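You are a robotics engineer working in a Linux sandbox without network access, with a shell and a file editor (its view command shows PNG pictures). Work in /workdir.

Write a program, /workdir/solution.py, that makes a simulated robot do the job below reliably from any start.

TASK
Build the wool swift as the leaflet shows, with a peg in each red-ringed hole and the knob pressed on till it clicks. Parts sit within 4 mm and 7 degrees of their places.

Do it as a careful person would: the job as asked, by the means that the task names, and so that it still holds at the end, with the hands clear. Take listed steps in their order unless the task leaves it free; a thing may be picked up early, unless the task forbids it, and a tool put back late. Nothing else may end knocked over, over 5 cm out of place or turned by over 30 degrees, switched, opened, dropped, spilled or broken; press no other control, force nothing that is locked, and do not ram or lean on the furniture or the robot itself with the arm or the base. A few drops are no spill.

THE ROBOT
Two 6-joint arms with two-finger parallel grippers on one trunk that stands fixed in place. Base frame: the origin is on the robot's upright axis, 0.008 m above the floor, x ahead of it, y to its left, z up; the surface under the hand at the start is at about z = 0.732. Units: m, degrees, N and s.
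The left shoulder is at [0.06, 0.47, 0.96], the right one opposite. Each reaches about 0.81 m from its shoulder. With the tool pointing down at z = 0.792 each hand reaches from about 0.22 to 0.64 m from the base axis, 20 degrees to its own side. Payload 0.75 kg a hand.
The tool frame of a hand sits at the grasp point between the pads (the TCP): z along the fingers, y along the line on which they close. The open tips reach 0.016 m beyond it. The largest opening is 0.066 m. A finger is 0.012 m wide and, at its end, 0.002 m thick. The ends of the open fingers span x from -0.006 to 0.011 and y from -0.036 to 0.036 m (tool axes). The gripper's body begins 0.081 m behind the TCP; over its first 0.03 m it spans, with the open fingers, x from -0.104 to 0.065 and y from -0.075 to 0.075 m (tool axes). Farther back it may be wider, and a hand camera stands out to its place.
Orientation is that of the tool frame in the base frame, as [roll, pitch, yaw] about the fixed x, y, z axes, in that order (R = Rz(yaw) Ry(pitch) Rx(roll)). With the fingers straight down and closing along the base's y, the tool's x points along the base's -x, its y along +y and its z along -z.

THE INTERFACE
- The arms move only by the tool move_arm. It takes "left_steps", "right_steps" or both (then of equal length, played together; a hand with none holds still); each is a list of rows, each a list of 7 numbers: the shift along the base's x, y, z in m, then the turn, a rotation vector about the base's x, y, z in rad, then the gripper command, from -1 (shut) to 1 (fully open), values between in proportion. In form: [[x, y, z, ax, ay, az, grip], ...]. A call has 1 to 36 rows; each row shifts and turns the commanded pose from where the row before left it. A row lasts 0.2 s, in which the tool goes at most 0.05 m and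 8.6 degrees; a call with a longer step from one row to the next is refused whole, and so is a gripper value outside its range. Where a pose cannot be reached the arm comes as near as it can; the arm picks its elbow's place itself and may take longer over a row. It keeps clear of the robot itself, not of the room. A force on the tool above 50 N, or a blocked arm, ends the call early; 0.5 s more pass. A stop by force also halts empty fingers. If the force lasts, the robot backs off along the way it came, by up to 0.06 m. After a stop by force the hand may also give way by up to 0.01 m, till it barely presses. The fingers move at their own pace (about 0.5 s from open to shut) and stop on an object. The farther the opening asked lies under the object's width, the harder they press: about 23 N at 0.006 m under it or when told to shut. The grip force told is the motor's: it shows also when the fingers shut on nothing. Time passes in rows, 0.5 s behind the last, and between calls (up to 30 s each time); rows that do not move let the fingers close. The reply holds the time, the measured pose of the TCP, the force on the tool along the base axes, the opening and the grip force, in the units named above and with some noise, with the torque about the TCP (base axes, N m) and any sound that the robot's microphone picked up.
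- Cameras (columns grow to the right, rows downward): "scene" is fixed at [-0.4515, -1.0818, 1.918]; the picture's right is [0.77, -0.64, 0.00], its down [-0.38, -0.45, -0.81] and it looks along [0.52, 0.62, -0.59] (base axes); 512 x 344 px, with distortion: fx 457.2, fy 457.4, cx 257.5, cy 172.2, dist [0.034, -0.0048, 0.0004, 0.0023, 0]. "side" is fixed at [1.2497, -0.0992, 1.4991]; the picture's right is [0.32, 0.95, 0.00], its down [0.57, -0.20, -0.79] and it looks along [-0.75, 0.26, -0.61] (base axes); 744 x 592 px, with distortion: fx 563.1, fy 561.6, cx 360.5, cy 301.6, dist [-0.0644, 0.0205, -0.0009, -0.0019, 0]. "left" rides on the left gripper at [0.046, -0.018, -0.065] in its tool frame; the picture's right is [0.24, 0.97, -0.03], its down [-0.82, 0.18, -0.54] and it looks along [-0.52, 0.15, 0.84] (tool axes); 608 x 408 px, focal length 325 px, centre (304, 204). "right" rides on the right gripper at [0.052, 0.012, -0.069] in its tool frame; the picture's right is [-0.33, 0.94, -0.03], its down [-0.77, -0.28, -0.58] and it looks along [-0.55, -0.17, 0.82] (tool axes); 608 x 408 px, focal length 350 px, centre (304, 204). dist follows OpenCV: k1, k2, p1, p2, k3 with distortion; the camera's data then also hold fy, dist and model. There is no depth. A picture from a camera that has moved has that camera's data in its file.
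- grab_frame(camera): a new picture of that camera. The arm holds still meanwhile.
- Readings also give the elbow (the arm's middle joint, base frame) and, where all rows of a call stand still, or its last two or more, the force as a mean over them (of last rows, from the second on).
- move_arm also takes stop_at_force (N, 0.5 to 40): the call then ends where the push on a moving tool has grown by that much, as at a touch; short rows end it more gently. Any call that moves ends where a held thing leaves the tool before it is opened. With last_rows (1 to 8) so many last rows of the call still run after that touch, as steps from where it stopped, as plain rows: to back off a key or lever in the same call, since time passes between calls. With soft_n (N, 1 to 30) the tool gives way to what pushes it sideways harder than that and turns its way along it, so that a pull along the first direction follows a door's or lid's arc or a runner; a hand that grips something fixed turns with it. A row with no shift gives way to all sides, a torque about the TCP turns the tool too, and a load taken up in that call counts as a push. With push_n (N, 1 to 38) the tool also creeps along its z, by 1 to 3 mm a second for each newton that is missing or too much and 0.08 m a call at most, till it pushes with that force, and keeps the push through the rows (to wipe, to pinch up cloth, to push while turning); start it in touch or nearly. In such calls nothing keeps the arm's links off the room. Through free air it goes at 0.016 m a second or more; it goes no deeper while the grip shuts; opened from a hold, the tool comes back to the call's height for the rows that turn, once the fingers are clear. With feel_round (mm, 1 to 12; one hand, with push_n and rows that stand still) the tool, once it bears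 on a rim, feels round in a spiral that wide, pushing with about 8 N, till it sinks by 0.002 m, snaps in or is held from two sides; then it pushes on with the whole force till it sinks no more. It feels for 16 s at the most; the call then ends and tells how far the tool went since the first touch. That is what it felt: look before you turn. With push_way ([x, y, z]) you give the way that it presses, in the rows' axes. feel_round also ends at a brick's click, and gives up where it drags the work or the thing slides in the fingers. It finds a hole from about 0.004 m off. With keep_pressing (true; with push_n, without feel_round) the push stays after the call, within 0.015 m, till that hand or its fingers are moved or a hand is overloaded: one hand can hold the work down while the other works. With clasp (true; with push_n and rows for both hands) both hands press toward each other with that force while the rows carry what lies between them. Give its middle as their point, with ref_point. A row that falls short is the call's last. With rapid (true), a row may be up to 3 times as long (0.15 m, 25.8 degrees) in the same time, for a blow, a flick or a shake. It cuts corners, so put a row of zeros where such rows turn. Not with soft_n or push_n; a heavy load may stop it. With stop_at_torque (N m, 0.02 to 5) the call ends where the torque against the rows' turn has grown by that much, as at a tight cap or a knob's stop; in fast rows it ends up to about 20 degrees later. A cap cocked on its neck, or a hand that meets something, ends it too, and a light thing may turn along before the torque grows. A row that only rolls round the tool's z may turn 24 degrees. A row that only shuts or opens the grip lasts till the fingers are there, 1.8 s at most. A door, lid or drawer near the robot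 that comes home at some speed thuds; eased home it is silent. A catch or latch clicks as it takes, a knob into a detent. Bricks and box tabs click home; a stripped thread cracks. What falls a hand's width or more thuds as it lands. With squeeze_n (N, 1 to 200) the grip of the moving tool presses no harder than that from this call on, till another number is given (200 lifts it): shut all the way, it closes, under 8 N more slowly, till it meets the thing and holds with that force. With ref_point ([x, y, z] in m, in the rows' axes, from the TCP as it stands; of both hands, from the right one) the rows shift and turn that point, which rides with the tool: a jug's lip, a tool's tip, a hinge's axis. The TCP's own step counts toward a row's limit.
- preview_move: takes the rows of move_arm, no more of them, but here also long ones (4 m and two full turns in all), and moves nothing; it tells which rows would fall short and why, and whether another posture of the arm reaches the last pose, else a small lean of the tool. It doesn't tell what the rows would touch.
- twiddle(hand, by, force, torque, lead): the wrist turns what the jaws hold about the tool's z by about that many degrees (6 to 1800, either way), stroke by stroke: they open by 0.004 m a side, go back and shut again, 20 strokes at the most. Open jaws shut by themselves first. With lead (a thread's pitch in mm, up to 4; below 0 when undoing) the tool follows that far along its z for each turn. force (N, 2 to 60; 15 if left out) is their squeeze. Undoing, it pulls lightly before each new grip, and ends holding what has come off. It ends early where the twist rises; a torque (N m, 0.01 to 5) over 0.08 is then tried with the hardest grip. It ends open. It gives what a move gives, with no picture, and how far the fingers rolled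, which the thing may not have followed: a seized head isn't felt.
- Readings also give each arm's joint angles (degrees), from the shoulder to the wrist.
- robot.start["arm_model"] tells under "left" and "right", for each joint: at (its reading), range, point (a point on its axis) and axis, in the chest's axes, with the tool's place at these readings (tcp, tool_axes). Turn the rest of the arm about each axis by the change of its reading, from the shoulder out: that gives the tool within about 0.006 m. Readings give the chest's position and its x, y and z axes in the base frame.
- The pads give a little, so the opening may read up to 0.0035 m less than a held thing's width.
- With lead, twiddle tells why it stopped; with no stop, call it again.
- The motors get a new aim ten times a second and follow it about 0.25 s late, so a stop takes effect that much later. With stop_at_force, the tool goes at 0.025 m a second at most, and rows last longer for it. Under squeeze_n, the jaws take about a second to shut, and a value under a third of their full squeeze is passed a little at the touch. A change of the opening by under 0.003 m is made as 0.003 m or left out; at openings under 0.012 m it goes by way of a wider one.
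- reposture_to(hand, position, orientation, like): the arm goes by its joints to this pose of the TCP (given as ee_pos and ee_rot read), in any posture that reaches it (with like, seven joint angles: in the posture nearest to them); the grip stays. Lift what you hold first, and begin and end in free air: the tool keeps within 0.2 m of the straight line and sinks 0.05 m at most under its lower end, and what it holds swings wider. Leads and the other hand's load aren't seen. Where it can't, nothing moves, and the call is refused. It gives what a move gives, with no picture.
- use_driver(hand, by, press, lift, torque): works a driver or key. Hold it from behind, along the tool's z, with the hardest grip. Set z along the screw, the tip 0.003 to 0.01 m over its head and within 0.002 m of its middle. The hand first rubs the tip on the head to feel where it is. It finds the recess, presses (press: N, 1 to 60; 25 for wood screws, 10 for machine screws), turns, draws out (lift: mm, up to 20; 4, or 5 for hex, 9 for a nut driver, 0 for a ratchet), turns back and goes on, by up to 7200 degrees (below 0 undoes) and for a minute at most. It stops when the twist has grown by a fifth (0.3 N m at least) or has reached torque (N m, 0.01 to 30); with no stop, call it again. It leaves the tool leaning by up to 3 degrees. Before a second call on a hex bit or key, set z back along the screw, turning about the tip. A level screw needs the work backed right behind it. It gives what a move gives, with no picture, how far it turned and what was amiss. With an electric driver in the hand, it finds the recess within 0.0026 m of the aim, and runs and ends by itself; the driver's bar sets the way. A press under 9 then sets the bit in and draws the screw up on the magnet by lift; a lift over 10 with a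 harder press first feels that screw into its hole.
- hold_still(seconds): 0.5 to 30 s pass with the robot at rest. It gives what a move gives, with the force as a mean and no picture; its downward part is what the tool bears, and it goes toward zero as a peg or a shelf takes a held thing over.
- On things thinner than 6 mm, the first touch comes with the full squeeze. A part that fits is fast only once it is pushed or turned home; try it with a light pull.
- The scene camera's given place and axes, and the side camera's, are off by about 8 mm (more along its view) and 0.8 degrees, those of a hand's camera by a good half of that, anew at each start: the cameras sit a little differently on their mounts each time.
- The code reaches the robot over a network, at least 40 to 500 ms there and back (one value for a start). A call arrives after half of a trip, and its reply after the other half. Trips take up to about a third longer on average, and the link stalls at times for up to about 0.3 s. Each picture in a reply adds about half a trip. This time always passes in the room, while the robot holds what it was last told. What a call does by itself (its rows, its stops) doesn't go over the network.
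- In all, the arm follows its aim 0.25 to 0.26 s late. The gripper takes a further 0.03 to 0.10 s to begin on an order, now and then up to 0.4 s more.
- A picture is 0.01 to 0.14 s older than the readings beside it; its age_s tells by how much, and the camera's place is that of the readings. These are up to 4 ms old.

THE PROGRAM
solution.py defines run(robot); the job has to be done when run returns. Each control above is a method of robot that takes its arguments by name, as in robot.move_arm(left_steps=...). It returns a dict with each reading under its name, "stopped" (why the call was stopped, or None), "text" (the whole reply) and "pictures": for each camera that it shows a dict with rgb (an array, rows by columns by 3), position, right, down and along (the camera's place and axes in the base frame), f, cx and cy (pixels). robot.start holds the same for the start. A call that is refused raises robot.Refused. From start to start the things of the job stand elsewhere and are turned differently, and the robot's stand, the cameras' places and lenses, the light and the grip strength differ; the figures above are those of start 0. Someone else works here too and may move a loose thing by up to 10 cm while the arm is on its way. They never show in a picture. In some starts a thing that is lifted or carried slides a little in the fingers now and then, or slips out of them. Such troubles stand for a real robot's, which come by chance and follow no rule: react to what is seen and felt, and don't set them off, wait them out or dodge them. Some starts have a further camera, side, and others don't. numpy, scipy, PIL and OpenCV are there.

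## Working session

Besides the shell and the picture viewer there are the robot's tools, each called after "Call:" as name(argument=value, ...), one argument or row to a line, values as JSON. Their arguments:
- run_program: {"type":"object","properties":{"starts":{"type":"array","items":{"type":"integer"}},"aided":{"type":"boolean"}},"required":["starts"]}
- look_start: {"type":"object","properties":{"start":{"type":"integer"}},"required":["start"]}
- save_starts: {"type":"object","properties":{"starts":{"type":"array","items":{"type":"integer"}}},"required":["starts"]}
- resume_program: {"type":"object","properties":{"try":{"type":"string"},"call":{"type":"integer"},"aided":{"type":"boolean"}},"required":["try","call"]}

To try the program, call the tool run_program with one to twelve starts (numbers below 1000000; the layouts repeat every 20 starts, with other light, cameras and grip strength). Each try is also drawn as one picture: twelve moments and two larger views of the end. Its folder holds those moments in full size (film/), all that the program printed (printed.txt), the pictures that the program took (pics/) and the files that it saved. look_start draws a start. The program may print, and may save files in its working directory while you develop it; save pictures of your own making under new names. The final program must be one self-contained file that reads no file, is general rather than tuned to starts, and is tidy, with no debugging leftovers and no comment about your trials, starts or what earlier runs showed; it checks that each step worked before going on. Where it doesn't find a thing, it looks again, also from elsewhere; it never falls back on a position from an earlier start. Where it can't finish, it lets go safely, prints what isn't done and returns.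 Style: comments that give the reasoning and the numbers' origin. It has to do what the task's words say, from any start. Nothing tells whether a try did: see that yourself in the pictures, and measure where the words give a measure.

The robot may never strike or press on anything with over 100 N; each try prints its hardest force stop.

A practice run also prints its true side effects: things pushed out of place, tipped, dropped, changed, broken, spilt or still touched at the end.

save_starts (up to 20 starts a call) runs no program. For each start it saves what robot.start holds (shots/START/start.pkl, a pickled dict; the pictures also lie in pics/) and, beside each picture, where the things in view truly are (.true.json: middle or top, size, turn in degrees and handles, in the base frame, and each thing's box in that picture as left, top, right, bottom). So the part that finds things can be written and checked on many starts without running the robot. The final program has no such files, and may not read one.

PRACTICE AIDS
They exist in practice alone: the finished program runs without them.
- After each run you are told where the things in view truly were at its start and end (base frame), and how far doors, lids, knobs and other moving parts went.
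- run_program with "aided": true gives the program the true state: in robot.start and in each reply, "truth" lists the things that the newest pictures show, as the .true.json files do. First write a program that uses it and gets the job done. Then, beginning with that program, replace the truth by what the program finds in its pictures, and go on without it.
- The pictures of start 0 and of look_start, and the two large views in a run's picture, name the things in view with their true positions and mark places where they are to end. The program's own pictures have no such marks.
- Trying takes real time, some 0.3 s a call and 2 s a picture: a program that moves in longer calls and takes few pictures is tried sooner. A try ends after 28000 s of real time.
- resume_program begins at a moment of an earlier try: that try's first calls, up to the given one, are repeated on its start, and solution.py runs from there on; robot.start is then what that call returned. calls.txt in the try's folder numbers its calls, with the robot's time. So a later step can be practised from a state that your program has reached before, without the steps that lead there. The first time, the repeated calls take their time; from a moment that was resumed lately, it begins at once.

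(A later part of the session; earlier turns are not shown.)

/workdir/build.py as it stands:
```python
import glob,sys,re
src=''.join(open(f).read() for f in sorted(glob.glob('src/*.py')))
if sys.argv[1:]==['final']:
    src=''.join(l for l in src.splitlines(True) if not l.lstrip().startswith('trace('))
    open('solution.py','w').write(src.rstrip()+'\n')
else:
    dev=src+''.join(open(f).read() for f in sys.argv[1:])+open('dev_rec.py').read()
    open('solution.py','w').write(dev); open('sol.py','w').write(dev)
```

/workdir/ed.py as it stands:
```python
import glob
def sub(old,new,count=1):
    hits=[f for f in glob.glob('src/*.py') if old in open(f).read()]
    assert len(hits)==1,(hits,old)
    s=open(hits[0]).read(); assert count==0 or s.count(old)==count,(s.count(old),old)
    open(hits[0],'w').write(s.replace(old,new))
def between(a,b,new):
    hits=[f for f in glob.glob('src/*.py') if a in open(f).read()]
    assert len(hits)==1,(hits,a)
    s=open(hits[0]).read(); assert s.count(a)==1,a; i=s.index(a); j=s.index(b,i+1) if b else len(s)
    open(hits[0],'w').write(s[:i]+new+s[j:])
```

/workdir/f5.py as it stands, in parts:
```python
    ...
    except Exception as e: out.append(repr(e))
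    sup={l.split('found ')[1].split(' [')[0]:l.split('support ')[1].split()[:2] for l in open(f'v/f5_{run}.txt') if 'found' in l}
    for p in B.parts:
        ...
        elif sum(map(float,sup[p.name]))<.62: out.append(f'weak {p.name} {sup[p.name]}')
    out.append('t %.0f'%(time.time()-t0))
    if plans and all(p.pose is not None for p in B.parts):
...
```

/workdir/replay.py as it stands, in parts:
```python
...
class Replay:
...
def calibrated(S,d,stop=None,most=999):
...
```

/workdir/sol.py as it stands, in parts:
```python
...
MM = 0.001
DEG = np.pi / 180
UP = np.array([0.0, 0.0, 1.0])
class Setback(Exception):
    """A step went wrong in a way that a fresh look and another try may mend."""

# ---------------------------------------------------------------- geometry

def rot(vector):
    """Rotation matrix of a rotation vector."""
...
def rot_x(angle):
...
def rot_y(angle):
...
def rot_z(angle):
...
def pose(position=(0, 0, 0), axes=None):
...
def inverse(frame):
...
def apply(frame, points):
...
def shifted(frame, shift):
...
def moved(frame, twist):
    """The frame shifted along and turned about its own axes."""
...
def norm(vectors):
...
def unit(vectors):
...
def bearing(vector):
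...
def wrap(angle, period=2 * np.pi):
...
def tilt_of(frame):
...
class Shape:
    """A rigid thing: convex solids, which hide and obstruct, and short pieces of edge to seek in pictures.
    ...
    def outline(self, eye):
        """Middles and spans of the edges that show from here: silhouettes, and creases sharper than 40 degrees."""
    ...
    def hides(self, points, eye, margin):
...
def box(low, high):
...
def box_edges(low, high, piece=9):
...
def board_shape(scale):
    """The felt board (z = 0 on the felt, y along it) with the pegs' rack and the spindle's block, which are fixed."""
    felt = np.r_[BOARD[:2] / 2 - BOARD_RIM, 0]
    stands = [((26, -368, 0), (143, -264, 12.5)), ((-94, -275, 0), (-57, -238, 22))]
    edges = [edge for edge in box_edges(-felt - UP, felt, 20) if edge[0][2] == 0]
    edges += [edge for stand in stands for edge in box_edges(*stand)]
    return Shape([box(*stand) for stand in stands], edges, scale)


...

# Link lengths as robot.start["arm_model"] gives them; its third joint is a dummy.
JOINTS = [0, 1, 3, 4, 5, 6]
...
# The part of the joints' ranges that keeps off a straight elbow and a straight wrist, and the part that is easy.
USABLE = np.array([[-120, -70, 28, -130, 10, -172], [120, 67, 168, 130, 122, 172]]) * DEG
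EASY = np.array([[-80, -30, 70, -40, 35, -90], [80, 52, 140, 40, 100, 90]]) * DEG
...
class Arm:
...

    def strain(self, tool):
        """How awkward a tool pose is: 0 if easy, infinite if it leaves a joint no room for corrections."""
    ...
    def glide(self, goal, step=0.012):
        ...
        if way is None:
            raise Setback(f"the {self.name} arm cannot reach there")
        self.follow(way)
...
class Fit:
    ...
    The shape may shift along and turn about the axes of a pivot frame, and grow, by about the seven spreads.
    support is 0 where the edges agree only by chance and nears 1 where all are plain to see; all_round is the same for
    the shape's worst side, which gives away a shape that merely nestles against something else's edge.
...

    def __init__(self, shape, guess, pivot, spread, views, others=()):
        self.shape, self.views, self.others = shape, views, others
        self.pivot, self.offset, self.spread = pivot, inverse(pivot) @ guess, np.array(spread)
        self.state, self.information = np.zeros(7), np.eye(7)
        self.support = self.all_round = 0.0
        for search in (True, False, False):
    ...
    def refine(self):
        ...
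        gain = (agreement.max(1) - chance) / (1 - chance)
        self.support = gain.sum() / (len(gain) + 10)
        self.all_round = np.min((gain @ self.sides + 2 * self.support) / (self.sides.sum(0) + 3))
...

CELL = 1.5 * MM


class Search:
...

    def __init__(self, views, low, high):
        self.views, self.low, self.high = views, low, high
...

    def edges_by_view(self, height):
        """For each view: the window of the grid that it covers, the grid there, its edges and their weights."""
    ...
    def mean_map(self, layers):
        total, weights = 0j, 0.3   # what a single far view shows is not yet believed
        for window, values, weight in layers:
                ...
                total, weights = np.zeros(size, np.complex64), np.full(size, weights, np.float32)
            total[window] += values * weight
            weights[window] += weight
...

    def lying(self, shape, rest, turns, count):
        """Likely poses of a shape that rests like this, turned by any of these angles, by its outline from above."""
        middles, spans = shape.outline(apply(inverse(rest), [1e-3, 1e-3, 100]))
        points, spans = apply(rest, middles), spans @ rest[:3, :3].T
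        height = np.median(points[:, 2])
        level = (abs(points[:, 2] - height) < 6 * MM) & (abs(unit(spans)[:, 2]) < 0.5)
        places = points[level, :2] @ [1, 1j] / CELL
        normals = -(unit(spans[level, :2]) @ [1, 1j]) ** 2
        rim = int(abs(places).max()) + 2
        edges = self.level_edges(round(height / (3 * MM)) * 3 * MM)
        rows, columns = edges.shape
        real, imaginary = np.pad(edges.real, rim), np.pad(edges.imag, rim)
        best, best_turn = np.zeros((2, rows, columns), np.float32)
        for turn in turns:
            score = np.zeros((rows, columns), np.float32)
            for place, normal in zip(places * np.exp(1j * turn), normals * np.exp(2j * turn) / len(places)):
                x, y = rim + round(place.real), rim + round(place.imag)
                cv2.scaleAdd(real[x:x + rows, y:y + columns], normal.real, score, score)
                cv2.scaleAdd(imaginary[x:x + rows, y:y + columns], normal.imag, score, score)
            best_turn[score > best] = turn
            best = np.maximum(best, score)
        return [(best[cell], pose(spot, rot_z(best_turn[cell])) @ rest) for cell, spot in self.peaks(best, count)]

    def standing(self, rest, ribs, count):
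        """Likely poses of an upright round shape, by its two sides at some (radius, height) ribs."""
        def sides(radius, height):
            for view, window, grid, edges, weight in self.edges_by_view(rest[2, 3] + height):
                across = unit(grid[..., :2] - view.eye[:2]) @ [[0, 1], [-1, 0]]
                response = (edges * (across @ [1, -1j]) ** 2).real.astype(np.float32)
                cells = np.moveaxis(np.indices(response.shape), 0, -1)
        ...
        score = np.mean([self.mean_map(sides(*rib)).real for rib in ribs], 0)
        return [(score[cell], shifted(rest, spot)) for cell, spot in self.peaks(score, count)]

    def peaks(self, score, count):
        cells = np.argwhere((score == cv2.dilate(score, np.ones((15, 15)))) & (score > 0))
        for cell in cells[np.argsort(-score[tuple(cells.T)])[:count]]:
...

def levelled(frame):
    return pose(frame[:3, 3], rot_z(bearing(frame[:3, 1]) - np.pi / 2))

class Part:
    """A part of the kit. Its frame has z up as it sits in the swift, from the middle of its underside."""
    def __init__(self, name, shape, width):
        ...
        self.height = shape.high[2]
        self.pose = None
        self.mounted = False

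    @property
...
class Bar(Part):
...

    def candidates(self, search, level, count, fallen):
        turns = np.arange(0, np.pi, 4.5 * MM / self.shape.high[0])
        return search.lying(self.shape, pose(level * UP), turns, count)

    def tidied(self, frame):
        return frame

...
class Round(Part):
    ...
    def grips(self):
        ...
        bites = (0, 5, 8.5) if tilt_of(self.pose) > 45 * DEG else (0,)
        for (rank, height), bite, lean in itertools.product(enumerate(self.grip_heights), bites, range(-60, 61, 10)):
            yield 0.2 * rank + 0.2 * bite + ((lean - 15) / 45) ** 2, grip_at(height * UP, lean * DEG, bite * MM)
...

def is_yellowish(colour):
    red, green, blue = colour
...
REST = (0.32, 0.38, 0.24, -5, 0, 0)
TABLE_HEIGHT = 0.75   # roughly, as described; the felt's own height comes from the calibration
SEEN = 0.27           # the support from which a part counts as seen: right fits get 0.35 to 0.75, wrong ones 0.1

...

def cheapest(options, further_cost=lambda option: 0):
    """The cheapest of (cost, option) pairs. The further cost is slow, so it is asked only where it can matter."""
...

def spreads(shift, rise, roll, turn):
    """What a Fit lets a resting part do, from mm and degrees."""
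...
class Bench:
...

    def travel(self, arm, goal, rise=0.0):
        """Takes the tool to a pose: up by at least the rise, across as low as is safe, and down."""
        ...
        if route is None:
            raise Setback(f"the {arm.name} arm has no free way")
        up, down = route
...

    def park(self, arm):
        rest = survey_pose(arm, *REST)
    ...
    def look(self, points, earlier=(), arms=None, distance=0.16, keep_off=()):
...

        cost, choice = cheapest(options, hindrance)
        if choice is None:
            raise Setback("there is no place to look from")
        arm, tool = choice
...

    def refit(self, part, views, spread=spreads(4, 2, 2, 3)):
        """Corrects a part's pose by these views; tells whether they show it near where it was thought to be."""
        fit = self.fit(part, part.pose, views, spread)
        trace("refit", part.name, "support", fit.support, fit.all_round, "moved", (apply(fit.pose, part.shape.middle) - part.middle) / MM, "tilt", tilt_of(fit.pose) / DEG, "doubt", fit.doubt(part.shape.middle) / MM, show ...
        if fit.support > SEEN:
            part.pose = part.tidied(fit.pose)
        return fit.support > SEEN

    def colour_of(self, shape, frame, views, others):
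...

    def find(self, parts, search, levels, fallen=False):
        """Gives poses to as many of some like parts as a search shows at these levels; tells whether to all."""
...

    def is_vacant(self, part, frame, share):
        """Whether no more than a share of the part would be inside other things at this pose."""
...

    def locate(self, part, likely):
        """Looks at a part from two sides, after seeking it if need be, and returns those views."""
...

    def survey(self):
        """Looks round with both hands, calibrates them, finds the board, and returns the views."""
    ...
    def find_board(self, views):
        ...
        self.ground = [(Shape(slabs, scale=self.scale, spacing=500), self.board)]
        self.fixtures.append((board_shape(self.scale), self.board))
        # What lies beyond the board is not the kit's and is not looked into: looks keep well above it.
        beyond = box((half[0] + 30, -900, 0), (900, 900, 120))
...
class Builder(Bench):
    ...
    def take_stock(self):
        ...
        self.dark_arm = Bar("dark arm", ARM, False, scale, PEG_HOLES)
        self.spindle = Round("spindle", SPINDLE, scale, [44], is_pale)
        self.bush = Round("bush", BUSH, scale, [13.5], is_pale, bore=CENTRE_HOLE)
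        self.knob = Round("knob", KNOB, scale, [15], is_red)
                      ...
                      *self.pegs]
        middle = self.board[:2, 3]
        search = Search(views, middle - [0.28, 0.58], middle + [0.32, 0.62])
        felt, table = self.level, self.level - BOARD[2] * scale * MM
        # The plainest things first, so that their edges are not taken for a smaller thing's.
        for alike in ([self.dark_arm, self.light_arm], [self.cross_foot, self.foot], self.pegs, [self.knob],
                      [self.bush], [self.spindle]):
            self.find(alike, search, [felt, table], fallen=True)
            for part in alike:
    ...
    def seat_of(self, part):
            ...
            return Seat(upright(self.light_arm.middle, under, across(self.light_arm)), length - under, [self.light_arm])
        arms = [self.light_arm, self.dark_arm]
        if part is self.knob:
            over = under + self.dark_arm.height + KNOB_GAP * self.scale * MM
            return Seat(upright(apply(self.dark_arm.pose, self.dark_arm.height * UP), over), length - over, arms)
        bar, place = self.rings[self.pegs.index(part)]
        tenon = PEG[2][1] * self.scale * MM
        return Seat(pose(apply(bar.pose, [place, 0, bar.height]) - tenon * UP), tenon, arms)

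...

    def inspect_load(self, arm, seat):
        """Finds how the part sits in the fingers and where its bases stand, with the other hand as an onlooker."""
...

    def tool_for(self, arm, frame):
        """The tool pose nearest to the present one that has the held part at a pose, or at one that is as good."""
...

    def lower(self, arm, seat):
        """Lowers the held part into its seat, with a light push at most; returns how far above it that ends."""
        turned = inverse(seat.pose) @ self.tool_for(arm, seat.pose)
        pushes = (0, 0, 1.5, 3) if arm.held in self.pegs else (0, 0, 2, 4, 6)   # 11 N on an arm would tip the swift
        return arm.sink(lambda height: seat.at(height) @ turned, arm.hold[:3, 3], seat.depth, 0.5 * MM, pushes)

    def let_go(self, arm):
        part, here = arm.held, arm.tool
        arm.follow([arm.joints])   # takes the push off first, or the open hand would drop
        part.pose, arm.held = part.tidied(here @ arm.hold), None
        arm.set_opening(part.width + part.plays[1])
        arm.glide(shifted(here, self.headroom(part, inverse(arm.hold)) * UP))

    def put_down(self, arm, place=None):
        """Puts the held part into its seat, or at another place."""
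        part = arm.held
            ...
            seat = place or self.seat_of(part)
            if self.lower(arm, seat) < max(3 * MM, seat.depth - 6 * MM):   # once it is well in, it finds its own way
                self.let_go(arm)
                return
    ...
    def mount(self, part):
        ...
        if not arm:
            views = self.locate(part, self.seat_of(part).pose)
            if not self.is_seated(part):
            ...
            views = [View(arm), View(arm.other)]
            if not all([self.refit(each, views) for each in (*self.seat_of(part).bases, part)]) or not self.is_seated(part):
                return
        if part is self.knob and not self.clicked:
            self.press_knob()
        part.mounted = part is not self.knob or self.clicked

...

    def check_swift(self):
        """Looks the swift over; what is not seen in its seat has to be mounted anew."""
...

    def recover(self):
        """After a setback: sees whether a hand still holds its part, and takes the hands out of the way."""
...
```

View /workdir/v/a.png

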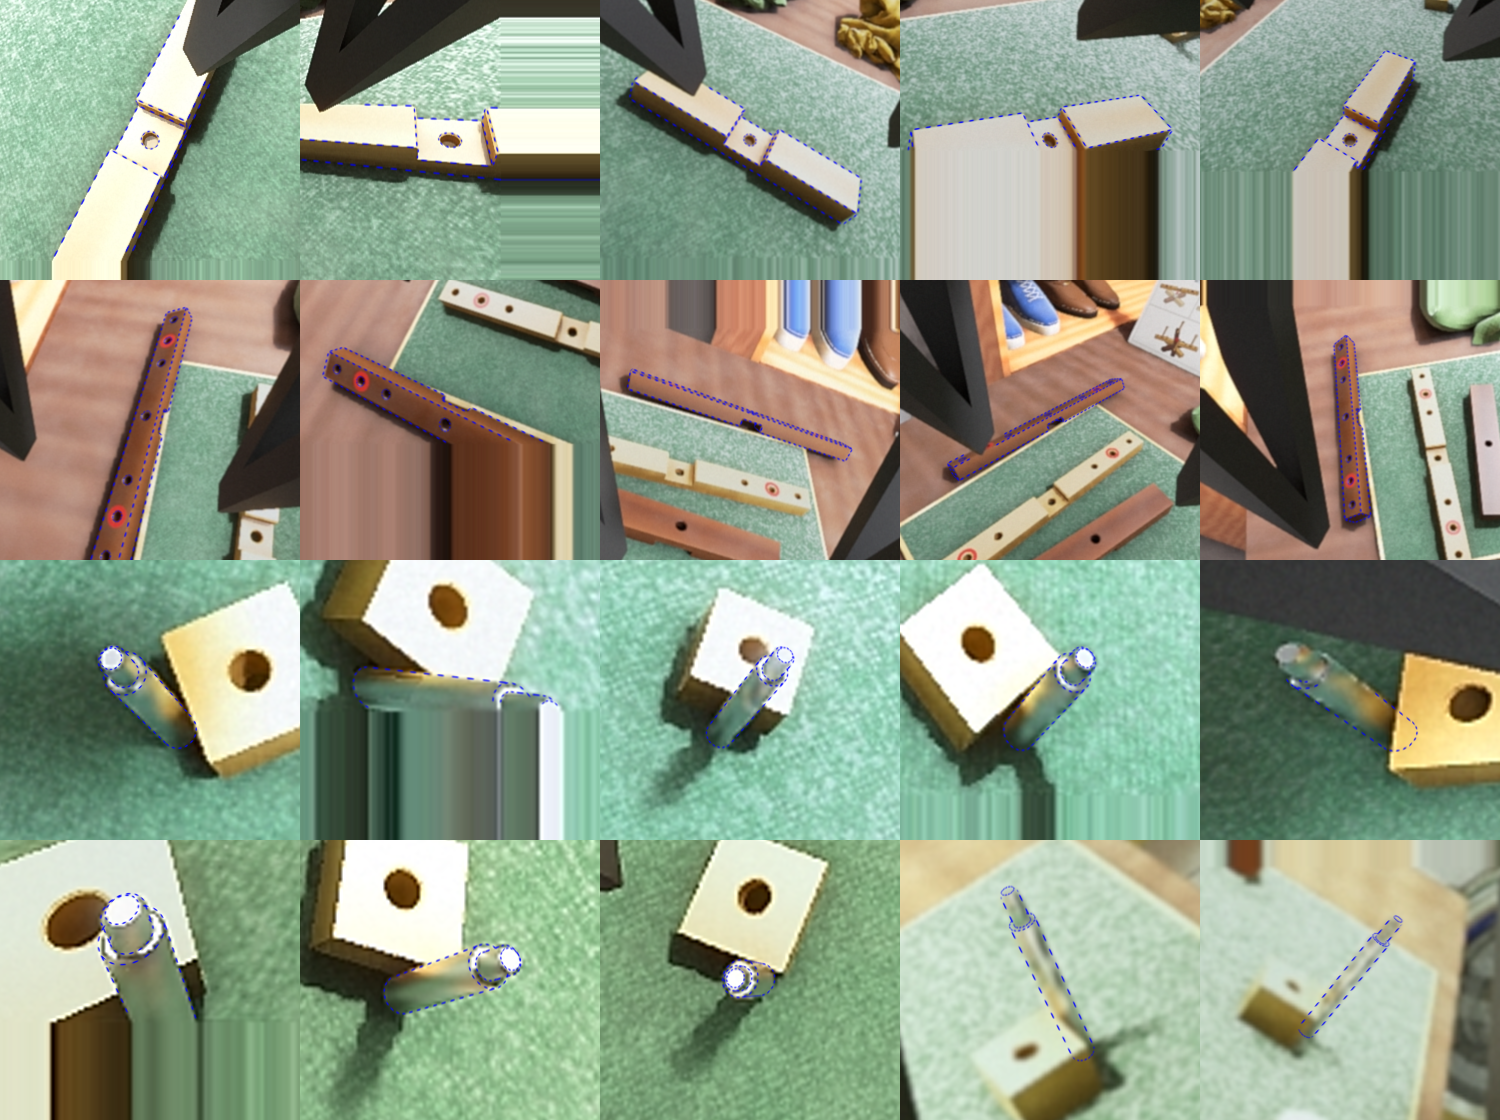

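```bash
cd /workdir && export OMP_NUM_THREADS=1; cat > e2.py <<'E'
from ed import *
sub('''    edges = [edge for edge in box_edges(-felt - UP, felt, 20) if edge[0][2] == 0]
''','''    edges = [edge for corner in corners for edge in box_edges(-corner - UP, corner, 20) if edge[0][2] == 0]
''')
sub('''    felt = np.r_[BOARD[:2] / 2 - BOARD_RIM, 0]
''','''    corners = [np.r_[BOARD[:2] / 2 - inset, 0] for inset in (0, BOARD_RIM)]
''')
between('''    def lying(self''','''    def standing(self''','''    def lying(self, shape, rest, turns, count):
        """Likely poses of a shape that rests like this, turned by any of these angles, by its outline from above."""
        eye = apply(inverse(rest), [1e-3, 1e-3, 100])
        middles, spans = shape.outline(eye)
        points, spans = apply(rest, middles), unit(spans @ rest[:3, :3].T)
        level = (abs(spans[:, 2]) < 0.5) & ~shape.hides(middles + unit(eye) * 1.5 * MM, eye, -0.3 * MM)
        points, spans = points[level], spans[level]
        places, normals = points[:, :2] @ [1, 1j] / CELL, -(spans[:, :2] @ [1, 1j]) ** 2
        heights = np.rint(points[:, 2] / LAYER) * LAYER
        # Its four sides count alike, and the worst most, or any long straight edge would pass for a bar.
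        sides = np.where(abs(spans[:, 0]) > abs(spans[:, 1]), points[:, 1] > 0, 2 + (points[:, 0] > 0))
        normals /= np.bincount(sides)[sides]
        rim = int(abs(places).max()) + 2
        layers = {height: [np.pad(part(self.level_edges(height)), rim) for part in (np.real, np.imag)]
                  for height in set(heights)}
        rows, columns = self.inside.shape
        best, best_turn = np.zeros((2, rows, columns), np.float32)
        for turn in turns:
            scores = np.zeros((4, rows, columns), np.float32)
            for place, normal, height, side in zip(places * np.exp(1j * turn), normals * np.exp(2j * turn), heights, sides):
                x, y = rim + round(place.real), rim + round(place.imag)
                for layer, factor in zip(layers[height], (normal.real, normal.imag)):
                    cv2.scaleAdd(layer[x:x + rows, y:y + columns], factor, scores[side], scores[side])
            score = (scores.min(0) + scores.mean(0)) / 2
            best_turn[score > best] = turn
            best = np.maximum(best, score)
        return [pose(spot, rot_z(best_turn[cell])) @ rest for cell, spot in self.peaks(best, count)]

''')
sub('''        return [(score[cell], shifted(rest, spot)) for cell, spot in self.peaks(score, count)]''','''        return [shifted(rest, spot) for _, spot in self.peaks(score, count)]''')
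sub('''np.ones((15, 15)))) & (score > 0))''','''np.ones((11, 11)))) & (score > 0) & self.inside)''')
sub('''CELL = 1.5 * MM
''','''CELL, LAYER = 1.5 * MM, 4 * MM   # the search's steps in plan and in height
''')
between('''    def __init__(self, views, low, high):''','''    def edges_by_view''','''    def __init__(self, views, corners):
        self.views, self.low, self.high = views, corners[:, :2].min(0), corners[:, :2].max(0)
        borders = ConvexHull(corners[:, :2]).equations
        self.inside = np.all(level_grid(self.low, self.high, CELL, 1) @ borders.T < 0, -1)
        self.level_edges = functools.cache(self.level_edges)

''')
between('''        total, weights = 0j, 0.3''','''            total[window] +=''','''        total = np.zeros(self.inside.shape, np.complex64)
        weights = np.full(self.inside.shape, 0.3, np.float32)   # what a single far view shows is not yet believed
        for window, values, weight in layers:
''')
# one number for the support
between('''    support is 0 where''','''    """

    def __init__(self, shape, guess''','''    support is 0 where the edges agree only by chance and nears 1 where all are plain to see. The worst side counts
    most in it, which gives away a shape that merely nestles against something else's edge.
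''')
sub('self.support = self.all_round = 0.0','self.support = 0.0',2)
between('''        self.support = gain.sum()''','''

''','''        overall = gain.sum() / (len(gain) + 10)
        self.support = (overall + 2 * np.min((gain @ self.sides + 2 * overall) / (self.sides.sum(0) + 3))) / 3''')
sub('''"support", fit.support, fit.all_round, "moved"''','''"support", fit.support, "moved"''')
sub('''SEEN = 0.27           # the support from which a part counts as seen: right fits get 0.35 to 0.75, wrong ones 0.1''','''SEEN, PLAIN = 0.24, 0.38   # supports from which a fit is believed, and beyond doubt; wrong ones get about 0.1''')
between('''def levelled''','''class Part''','''def resting(shape, axes, level):
    """The pose at which a shape, turned like this, rests on a level with its middle over the origin."""
    lowest = (shape.corners @ axes[2]).min()
    return pose([*-axes[:2] @ shape.middle, level - lowest], axes)


''')
between('''    def candidates(self, search, level, count, fallen):
        turns''','''    def tidied(self, frame):
        return frame''','''    def candidates(self, search, level, count, askew):
        """Likely poses on a level: flat, or askew, as when one side rests on the board's edge."""
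        turns = np.arange(0, np.pi, 4.5 * MM / self.shape.high[0])
        return [frame for roll in ((-26, -13, 13, 26) if askew else (0,))
                for frame in search.lying(self.shape, resting(self.shape, rot_x(roll * DEG), level), turns, count)]

''')
between('''    def candidates(self, search, level, count, fallen):
        if self.rev''','''    def tidied(self, frame):
        """The same''','''    def candidates(self, search, level, count, askew):
        """Likely poses on a level: upright, by its top or its sides, or askew, which is on its side."""
        if askew:
            turns = np.arange(0, 2 * np.pi, 6 * MM / self.height)
            return search.lying(self.shape, resting(self.shape, rot_y(np.pi / 2), level), turns, count)
        found = search.lying(self.shape, pose(level * UP), [0], count)
        if not self.reversible:
            ribs = [(self.radius_at(z), z) for z in self.height * np.array([0.38, 0.5, 0.62, 0.78, 0.92])]
            found += search.standing(pose(level * UP), ribs[:5 if self.height > 2 * self.width else 3], count)
        return found

''')
between('''    def find(self, parts''','''    def is_vacant''','''    def find(self, parts, search, levels, hints=()):
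        """Gives poses to as many of some like parts as a search shows at these levels; tells whether to all."""
        part, fits = parts[0], []
        for askew, enough in ((False, PLAIN), (True, SEEN)):
            for each in parts:
                each.pose = None
            guesses = [guess for level in levels for guess in part.candidates(search, level, len(parts) + 5, askew)]
            for guess in guesses + ([] if askew else list(hints)):
                if self.is_vacant(part, guess, 0.5):
                    fit = self.fit(part, guess, search.views, spreads(3, 3, 6, 2 if isinstance(part, Bar) else 6))
                    trace("   candidate", part.name, guess[:3, 3].round(3), "support", fit.support, "tilt", tilt_of(fit.pose) / DEG, self.colour_of(part.shape, fit.pose, search.views, self.bodies())) if fit.support > 0.15 else 0
                    if fit.support > SEEN and part.may_look(self.colour_of(part.shape, fit.pose, search.views, self.bodies())):
                        fits.append(fit)
            for each in parts:
                _, best = cheapest((-fit.support, fit) for fit in fits if self.is_vacant(each, fit.pose, 0.12))
                if best and best.support > enough:
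                    each.pose = each.tidied(best.pose)
                    trace("found", each.name, each.middle.round(3), "support", best.support, "tilt", tilt_of(each.pose) / DEG)
            if parts[-1].pose is not None:
                return True
        return False

''')
sub('''        middle = self.board[:2, 3]
        search = Search(views, middle - [0.28, 0.58], middle + [0.32, 0.62])
''','''        search = Search(views, apply(self.board, WORK_AREA))
''')
sub('[felt, table], fallen=True)','[felt, table])')
sub('''TABLE_HEIGHT = 0.75 ''','''# Where parts may lie, from the board's middle: the table up to its near edge and its ends, and a little beyond the board.
WORK_AREA = box((-0.19, -0.58, 0), (0.29, 0.58, 0))
TABLE_HEIGHT = 0.75 ''')
sub('''        self.fixtures.append((board_shape(self.scale), self.board))
''','''        shelf = box((60, 595, -100), (900, 900, 900))   # it stands at the table's left end
        self.fixtures += [(board_shape(self.scale), self.board), (Shape([shelf], spacing=500), self.board)]
''')
E
python e2.py; python build.py; python - <<'E'
s=open('f5.py').read()
s=s.replace("split()[:2] for","split()[:1] for").replace("<.62","<.36").replace("    out.append('t %.0f'","    out.append('scale %+.1f%%'%(100*B.scale/(max(t['size'][0] for t in T if 'board' in t['name'])/.88)-100)); out.append('t %.0f'")
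open('f5.py','w').write(s)
E
(python f5.py 005_start23 005_start29 005_start25 010_start0 > o1 2>&1 &  python f5.py 005_start36 005_start37 005_start38 > o2 2>&1; wait); cat o1 o2; cat runs/010*/trace.txt | grep refit | awk '{for(i=1;i<=NF;i++) if($i=="support") printf "%.2f\n", int(($(i+1)+2*$(i+2))/3*20)/20}' | sort | uniq -c | tr '\n' ' '
```

```text
005_start23 | weak spindle ['0.359'] | scale -0.2% | t 42
005_start29 | scale -0.2% | t 40
005_start25 | weak spindle ['0.342'] | weak light arm ['0.333'] | scale -0.1% | t 71
010_start0 | weak spindle ['0.353'] | scale -0.2% | t 60
005_start36 | weak spindle ['0.308'] | weak light arm ['0.33'] | WRONG knob [ 0.5   -0.545  0.754] 5 ['0.449'] true [0.492, -0.54, 0.755] 0 | scale -0.0% | t 82
005_start37 | scale -0.2% | t 69
005_start38 | weak spindle ['0.287'] | weak bush ['0.352'] | WRONG knob [ 0.464 -0.449  0.753] 83 ['0.353'] true [0.468, -0.443, 0.753] 90 | weak peg 4 ['0.329'] | scale -0.1% | t 50
      1 -0.00      21 0.00       3 0.05       2 0.10       4 0.15      10 0.20      18 0.25      18 0.30      31 0.35      38 0.40      47 0.45      44 0.50      25 0.55       3 0.60       2 0.65       2 0.70 
```

```bash
cd /workdir && export OMP_NUM_THREADS=1; cat runs/010*/trace.txt | grep refit | awk '{for(i=1;i<=NF;i++) if($i=="support") {m=($(i+1)+2*$(i+2))/3; if(m>0.09&&m<0.25) print}}' | cut -c1-130; cat > an4.py <<'E'
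# best false candidates per run
import re,sys,numpy as np
num=lambda s:[float(x) for x in re.findall(r'-?\d+\.?\d*(?:e-?\d+)?',s)]
for f in sys.argv[1:]:
    L=open(f).read().split('\n'); out=[]
    for key in('arm','foot','peg','knob','bush','spindle'):
        F=[num(l[l.index(' ['):]) for l in L if 'found' in l and key in l]; C=[num(l[l.index(' ['):]) for l in L if 'candidate' in l and key in l]
        bad=sorted([c for c in C if all(np.hypot(c[0]-g[0],c[1]-g[1])>(.05 if key in('arm','foot') else .03) for g in F)],key=lambda c:-c[3])
        if bad and bad[0][3]>.2: out.append((key,bad[0]))
    print(f,*out)
E
python an4.py v/f5_*.txt
```

```text
[186] refit spindle support 0.34 0.164 moved [ 0.076  0.463 -0.143] tilt 1.083 doubt 0.435 #34
[243] refit spindle support 0.234 0.121 moved [-0.627 -0.084 -0.16 ] tilt 1.244 doubt 1.666 #45
[246] refit spindle support 0.288 0.196 moved [0.588 0.315 0.498] tilt 1.239 doubt 0.449 #48
[716] refit cross foot support 0.267 0.041 moved [ 0.696 -0.82   0.021] tilt 0.445 doubt 0.513 #145
[87] refit cross foot support 0.514 0.028 moved [-2.4 -0.7  0.3] tilt 0.327 doubt 0.21 #7
[89] refit cross foot support 0.56 0.033 moved [-0.117 -0.105  0.447] tilt 0.276 doubt 0.199 #9
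[97] refit cross foot support 0.582 0.036 moved [-0.061 -0.121  0.517] tilt 0.191 doubt 0.194 #11
[145] refit cross foot support 0.54 0.088 moved [-1.9  0.3  0.8] tilt 0.121 doubt 0.329 #24
[301] refit spindle support 0.357 0.126 moved [ 1.6 -0.7  0.8] tilt 1.111 doubt 0.624 #51
[308] refit dark arm support 0.476 0.053 moved [-0.719 -0.176  0.35 ] tilt 0.383 doubt 0.143 #55
[313] refit dark arm support 0.499 0.119 moved [-1.132 -0.243  0.393] tilt 0.327 doubt 0.124 #57
[498] refit dark arm support 0.351 0.149 moved [0.4 3.1 0.9] tilt 1.232 doubt 0.52 #104
[562] refit dark arm support 0.345 0.036 moved [ 0.163 -0.149  0.695] tilt 0.662 doubt 0.217 #122
[600] refit cross foot support 0.488 0.103 moved [ 0.492  0.18  -0.307] tilt 0.461 doubt 0.375 #131
[653] refit cross foot support 0.505 0.057 moved [ 0.368 -0.125 -0.716] tilt 0.446 doubt 0.532 #140
[653] refit dark arm support 0.385 0.096 moved [ 0.997  0.638 -0.25 ] tilt 0.863 doubt 0.242 #142
v/f5_005_start23.txt ('knob', [0.651, 0.335, 0.734, 0.402, 7.815, 233.0, 226.0, 197.0])
v/f5_005_start25.txt ('bush', [0.534, 0.091, 0.744, 0.26, 2.695, 0.0, 0.0, 0.0]) ('spindle', [0.491, -0.3, 0.759, 0.261, 87.604, 244.0, 247.0, 228.0])
v/f5_005_start29.txt ('arm', [0.496, 0.346, 0.748, 0.218, 1.565, 116.0, 77.0, 62.0]) ('knob', [0.48, -0.214, 0.738, 0.222, 2.43, 0.0, 0.0, 0.0]) ('bush', [0.475, -0.212, 0.748, 0.345, 2.379, 0.0, 0.0, 0.0])
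v/f5_005_start36.txt ('bush', [0.473, -0.077, 0.742, 0.221, 6.907, 0.0, 0.0, 0.0])
v/f5_005_start37.txt ('arm', [0.421, 0.368, 0.761, 0.21, 1.69, 192.0, 130.0, 81.0]) ('bush', [0.317, -0.257, 0.758, 0.35, 5.347, 0.0, 0.0, 0.0]) ('spindle', [0.511, 0.36, 0.753, 0.323, 91.673, 0.0, 0.0, 0.0])
v/f5_005_start38.txt ('peg', [0.43, -0.027, 0.748, 0.237, 95.173, 161.0, 165.0, 132.0]) ('knob', [0.631, -0.331, 0.739, 0.317, 3.672, 0.0, 0.0, 0.0]) ('bush', [0.439, -0.249, 0.748, 0.306, 0.748, 0.0, 0.0, 0.0])
v/f5_010_start0.txt ('arm', [0.28, 0.314, 0.732, 0.217, 0.67, 233.0, 198.0, 159.0]) ('bush', [0.337, -0.227, 0.742, 0.31, 2.948, 0.0, 0.0, 0.0]) ('spindle', [0.543, -0.313, 0.732, 0.222, 4.737, 254.0, 253.0, 225.0])
```

```bash
cd /workdir && export OMP_NUM_THREADS=1; grep -h board runs/010_start25/trace.txt | cut -c1-80; cat > e3.py <<'E'
from ed import *
between('''def cheapest(options''','''def spreads(''','''def cheapest(options, *further_costs):
    """The cheapest of (cost, option) pairs. Further costs are slow, so they are asked only where they can matter."""
    least, best = np.inf, None
    for cost, option in sorted(options, key=lambda pair: pair[0]):
        for further_cost in further_costs:
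            cost += further_cost(option) if cost < least else 0
        if cost < least:
            least, best = cost, option
    return least, best


''')
between('''    def travel(self''','''    def park(self''','''    def route(self, arm, goal):
        """The ways that take the tool to a pose: up, across as low as is safe, and down. None if there are none."""
        obstacles = self.bodies() + self.ground
        other_arm = arm.other.laden(arm.other.joints)

        def is_free(joints, room):
            points = skin_of(arm.laden(joints))
            return clearance(points, obstacles, room) >= room and clearance(points, other_arm, 0.025) >= 0.025

        def climbs(start):
            for height in (0, 0.02, 0.04, 0.07, 0.10, 0.14, 0.18):
                way = arm.line(arm.tool_at(start), shifted(arm.tool_at(start), height * UP))
                if way is None or way and clearance(skin_of(arm.laden(way[-1])), other_arm, 0.02) < 0.02:
                    return
                if is_free([start, *way][-1], 0.02):
                    yield height, [start, *way]

        def blocked(ends):
            up, down = ends
            return 0 if all(is_free(joints, 0.018) for joints in arm.swing(up[-1], down[-1], 0.02)) else np.inf

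        pairs = itertools.product(climbs(arm.aim), climbs(arm.reach(goal)))
        _, ends = cheapest([(a + b, (up, down)) for (a, up), (b, down) in pairs], blocked)
        return ends and (ends[0][1:], arm.swing(ends[0][-1], ends[1][-1]), ends[1][-2::-1])

    def travel(self, arm, goal):
        ways = self.route(arm, goal)
        if ways is None:
            raise Setback(f"the {arm.name} arm has no free way")
        arm.follow(*ways)

''')
sub('''    def strain(self, tool):''','''    def reach(self, tool):
        joints = self.joints_for(tool)
        if joints is None:
            raise Setback(f"the {self.name} arm cannot reach there")
        return joints

    def strain(self, tool):''')
sub('''        cost, choice = cheapest(options, hindrance)
''','''        def cut_off(option):
            return np.inf if option[0].other.held and self.route(*option) is None else 0

        _, choice = cheapest(options, hindrance, cut_off)
''')
sub('''        self.pose = None
        self.mounted = False
''','''        self.contrast = 1.0                  # how plainly its edges show, against wood's
        self.pose = None
        self.mounted = False
''')
sub('''        if fit.support > SEEN:
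            part.pose = part.tidied(fit.pose)
        return fit.support > SEEN
''','''        seen = fit.support > SEEN * part.contrast
        if seen:
            part.pose = part.tidied(fit.pose)
        return seen
''')
sub('''    def refit(self, part, views, spread=spreads(4, 2, 2, 3)):
        """Corrects a part's pose by these views; tells whether they show it near where it was thought to be."""
        fit = self.fit(part, part.pose, views, spread)
''','''    def refit(self, part, views, spread=spreads(4, 2, 3, 3), guess=None):
        """Corrects a part's pose by these views; tells whether they show it near where it was thought to be."""
        fit = self.fit(part, part.pose if guess is None else guess, views, spread)
''')
sub('if fit.support > SEEN and part.may_look(','if fit.support > SEEN * part.contrast and part.may_look(')
sub('if best and best.support > enough:','if best and best.support > enough * part.contrast:')
sub('SEEN, PLAIN = 0.24, 0.38','SEEN, PLAIN = 0.22, 0.36')
sub('''Round("spindle", SPINDLE, scale, [44], is_pale)
''','''Round("spindle", SPINDLE, scale, [44], is_grey)
        self.spindle.contrast = 0.75   # it mirrors the felt
''')
sub('''def is_yellowish(''','''def is_grey(colour):
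    return is_pale(colour) and 45 < min(colour) < 215


def is_yellowish(''')
between('''    def locate(self, part, likely):''','''    def survey(self):''','''    def locate(self, part):
        """Looks at a part from two sides, after seeking it if need be, and returns those views."""
        for sought in (False, True):
            if sought:
                self.seek(part)
            views = [self.look_at(part)]
            views.append(self.look_at(part, views, [views[0].arm]))
            if self.refit(part, views):
                return views
        raise Setback(f"the {part.name} cannot be made out")

    def seek(self, part):
        """Finds a part that is not where it was: first round about there, then all over the board and beside it."""
        last = part.pose
        # It may lie on the table, on the felt, or on any bar.
        tops = [each.pose[2, 3] + each.height for each in self.parts if isinstance(each, Bar) and each.mounted]
        levels = [self.level, self.table, *np.unique(np.rint(np.array(tops) / LAYER)) * LAYER]
        everywhere = [apply(self.board, [x, y, 0]) for x, ys in ((-0.09, (-0.46, 0.46)), (0.12, (0.46, -0.46)))
                      for y in np.linspace(*ys, 7)]
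        rounds = [everywhere] if last is None else [[*part.middle[:2], self.level] + 0.07 * spokes(5), everywhere]
        views = []
        for spots in rounds:
            for spot in spots:
                with contextlib.suppress(Unreachable):
                    views.append(self.look(spot + 0.08 * spokes(12), views[-2:], distance=0.25))
            if self.find([part], Search(views, apply(self.board, WORK_AREA)), levels):
                return
            part.pose = last
        raise Setback(f"the {part.name} is nowhere to be seen")

    @property
    def table(self):
        return self.level - BOARD[2] * self.scale * MM

''')
sub('''

# ---------------------------------------------------------------- geometry''','''

class Unreachable(Setback):
    """A move was not begun, because there is no safe way to make it."""


# ---------------------------------------------------------------- geometry''')
sub('Setback("there is no place to look from")','Unreachable("there is no place to look from")')
sub('Setback(f"the {arm.name} arm has no free way")','Unreachable(f"the {arm.name} arm has no free way")')
sub('Setback(f"the {self.name} arm cannot reach there")','Unreachable(f"the {self.name} arm cannot reach there")',2)
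sub('''def find(self, parts, search, levels, hints=()):''','''def find(self, parts, search, levels):''')
sub('''for guess in guesses + ([] if askew else list(hints)):''','''for guess in guesses:''')
sub('''        felt, table = self.level, self.level - BOARD[2] * scale * MM
''','')
sub('[felt, table])','[self.level, self.table])')

between('''    def inspect_load(self''','''    def tool_for(self''','''    def check_load(self, arm, seat, views):
        """Corrects how the part sits in the fingers and where its bases stand; tells whether the views show it."""
        part, pads = arm.held, arm.tool @ pose(PAD)
        # The pads fix the part sideways; it may slide between them and swivel about the line that they close on.
        spread = [4 * MM, 0.7 * MM, 5 * MM, DEG, 5 * DEG, DEG, 0]
        for x, swivel, z in itertools.product((0, -2, 2), repeat=3):
            guess = moved(pads, np.array([x, 0, z, 0, swivel, 0, 0]) * spread) @ pose(-PAD) @ arm.hold
            fit = Fit(part.shape, guess, pads, spread, views, self.bodies())
            trace("hold", part.name, (x, swivel, z), "support", fit.support, "state", fit.state * [4, .7, 5, 1, 5, 1, 0], "doubt", fit.doubt(np.zeros(3)) / MM, show=(views, part.shape, fit.pose))
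            if fit.support > (PLAIN if x or swivel or z else SEEN) * part.contrast:
                if fit.doubt(np.zeros(3)) > 0.7 * MM:
                    break
                arm.hold = inverse(arm.tool) @ fit.pose
                return all([self.refit(base, views, spreads(3, 1, 1, 3)) for base in seat.bases])
        return False

    def inspect_load(self, arm, seat):
        """Checks the part over its seat, with the other hand as an onlooker."""
        part = arm.held
        near = part.shape.skin[norm(part.shape.skin[:, :2]) < 0.06]
        points = np.concatenate([apply(frame, near) for frame in (arm.tool @ arm.hold, seat.pose)])
        swept = [(shape, shifted(frame, rise * UP)) for shape, frame in arm.bodies(arm.joints, FULL_OPENING)
                 for rise in np.array([0, self.headroom(part, inverse(arm.hold))]) - seat.depth - HOVER]
        views = [View(arm)]
        for _ in range(3):
            views.append(self.look(points, views, [arm.other], 0.2, swept))
            if self.check_load(arm, seat, views):
                return
        raise Setback(f"the {part.name} or its seat cannot be made out")

''')
between('''    def lower(self, arm, seat):''','''    def let_go(''','''    def lower(self, arm, seat):
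        """Lowers the held part into its seat, with a light push at most; tells whether it is well in."""
        part, turned = arm.held, inverse(seat.pose) @ self.tool_for(arm, seat.pose)
        sink = functools.partial(arm.sink, lambda height: seat.at(height) @ turned, arm.hold[:3, 3], seat.depth)
        if part not in self.pegs or not seat.bases:
            return sink(1.2 * MM, (0, 0, 2, 4, 6)) < max(3 * MM, seat.depth - 6 * MM)
        # The arms rock under the lightest push, and throw their pegs as they spring back. So a peg is left to slide
        # down the second half of its hole, and whether it has met that hole has to be seen: it cannot be felt.
        sink(seat.depth / 2, (0, 0, 0))
        self.check_load(arm, seat, [View(arm), View(arm.other)])
        offset = (arm.tool @ arm.hold - self.seat_of(part).pose)[:3, 3]
        trace("peg offset", offset / MM)
        return norm(offset[:2]) < 3 * MM and offset[2] < seat.depth - 3 * MM

''')
sub('''            if self.lower(arm, seat) < max(3 * MM, seat.depth - 6 * MM):   # once it is well in, it finds its own way
''','''            if self.lower(arm, seat):
''')
sub('''- tenon * UP), tenon, arms)''','''- tenon * UP), tenon, [bar])''')
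sub('''        arms = [self.light_arm, self.dark_arm]
        if part is self.knob:''','''        if part is self.knob:''')
sub(''', length - over, arms)''',''', length - over, [self.dark_arm])''')
sub('''self.locate(part, self.seat_of(part).pose)''','''self.locate(part)''')
sub(''' or not self.is_seated(part):
                return
''',''' or not self.is_seated(part):
                raise Setback(f"the {part.name} is not seen in its seat")
            if part in self.pegs:   # the arms turn as one
                self.align(*self.seat_of(part).bases)
''')
between('''    def check_swift(self):''','''    def recover(self):''','''    def align(self, bar):
        """Takes the other arm and the pegs to have turned along with this arm."""
        other = self.dark_arm if bar is self.light_arm else self.light_arm
        turn = np.sign(wrap(bearing(other.pose[:3, 0]) - bearing(bar.pose[:3, 0]))) * np.pi / 2
        other.pose = pose(bar.pose[:3, 3], rot_z(bearing(bar.pose[:3, 0]) + turn))
        for peg in self.pegs:
            if peg.mounted:
                peg.pose = self.seat_of(peg).pose

    def check_swift(self):
        """Looks the swift over; what is not seen in its seat has to be mounted anew."""
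        mounted = [part for part in self.parts if part.mounted]
        covered = (self.spindle, self.bush) if self.light_arm.mounted else ()
        views = []
        for _ in range(3 if mounted else 0):
            views.append(self.look(skin_of([part.body for part in mounted]), views, distance=0.28))
        for part in mounted:
            place = self.seat_of(part).pose[:3, 3]
            turns = sorted(range(-90, 90, 4), key=abs) if part is self.light_arm else [0]
            guesses = [part.pose] + [pose(place, rot_z(turn * DEG) @ part.pose[:3, :3]) for turn in turns]
            if part not in covered:
                part.mounted = any(self.refit(part, views, guess=guess) for guess in guesses) and self.is_seated(part)
            if part is self.light_arm and part.mounted and self.dark_arm.mounted:
                self.align(part)

''')
E
python e3.py; python build.py; cat > f7.py <<'E'
import sol as S, numpy as np, sys, pickle
from replay import *
run=sys.argv[1]; S._OUT=open('/dev/null','w')
arms,V,z=calibrated(S,run,most=28); B=S.Builder(Replay(run)); B.arms=arms; B.level=z
def sv(): B.find_board(V); return V
B.survey=sv; B.take_stock(); B.site=B.choose_site()
for p in B.parts: print(p.name,p.middle.round(3))
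for p in B.parts[:3]: p.pose=B.seat_of(p).pose
p=B.bush; a=arms[1]
for c,g in p.grips(): print(round(np.arcsin(g[0,2])/S.DEG),B.hand_for(a,p,p.pose,g,p.plays[1],B.bodies(p))[0],B.hand_for(a,p,p.pose,g,p.plays[1],[])[0],B.hand_for(a,p,B.seat_of(p).pose,g,p.plays[1],B.bodies(p))[0])
E
python f7.py 005_start29
```

```text
[58] board [0.479 0.049 0.753] -2.043 0.959 support 0.512 [ 0.593  0.517  0.    
[58] board [0.479 0.049 0.753] -2.043 0.959 support 0.513 [ 0.     0.     0.    
foot [0.598 0.139 0.759]
cross foot [0.546 0.269 0.759]
spindle [ 0.462 -0.235  0.781]
bush [ 0.681 -0.122  0.755]
light arm [0.541 0.403 0.758]
dark arm [0.566 0.344 0.758]
knob [ 0.532 -0.327  0.76 ]
peg 1 [ 0.66  -0.302  0.802]
peg 2 [ 0.559 -0.24   0.8  ]
peg 3 [ 0.662 -0.236  0.802]
peg 4 [ 0.585 -0.301  0.802]
-60 inf inf inf
-50 inf inf 2.1159347059218208
-40 inf inf 1.415946343076826
-30 inf inf 1.582832628350296
-20 inf inf 1.9416804843640063
-10 inf inf 2.8425912693613484
0 inf inf inf
10 inf inf 2.4469996913859715
20 inf inf 1.6987230748881008
30 inf inf 1.7162527092937634
40 inf inf 1.7773352214882436
50 3.7047652258442056 3.2856842380124 2.754926383741626
60 inf inf 3.365920033405142
```

```bash
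cd /workdir && export OMP_NUM_THREADS=1; python - <<'E'
from tools import *
print([t['size'][0]/.88 for t in truth(5) if 'board' in t['name']]); m=load(0)['arm_model']['right']; print([j['range'] for j in m['joints']] if 'joints' in m else m)
from ed import *
sub('[120, 67, 168, 130, 122, 172]','[120, 70, 168, 130, 122, 172]')
sub('bites, range(-60, 61, 10))','bites, range(-60, 61, 5))')
E
python build.py
```

```text
[0.946590909090909]
{'at': [23.22, 9.48, 0.0, 90.71, 0.1, 80.55, 23.04], 'range': [[-175.0, 175.0], [-104.0, 70.0], [0.0, 0.0], [2.0, 178.0], [-175.0, 175.0], [-105.0, 126.0], [-175.0, 175.0]], 'point': [[0.06, -0.47, -0.048], [0.06, -0.47, 0.0], [0.06, -0.47, 0.0], [0.1594, -0.4274, 0.2861], [0.3403, -0.3498, 0.2507], [0.4307, -0.311, 0.233], [0.4294, -0.3113, 0.1283]], 'axis': [[0.0, 0.0, 1.0], [-0.3943, 0.919, 0.0], [0.0, 0.0, 0.0], [-0.3943, 0.919, 0.0], [0.9045, 0.3881, -0.1769], [-0.394, 0.9191, 0.0017], [-0.0126, -0.0035, -0.9999]], 'slides': [False, False, False, False, False, False, False], 'tcp': [0.4283, -0.3117, 0.0333], 'tool_axes': [[-0.9999, -0.0021, 0.0118], [-0.0022, 1.0, -0.0035], [-0.0118, -0.0035, -0.9999]]}
```

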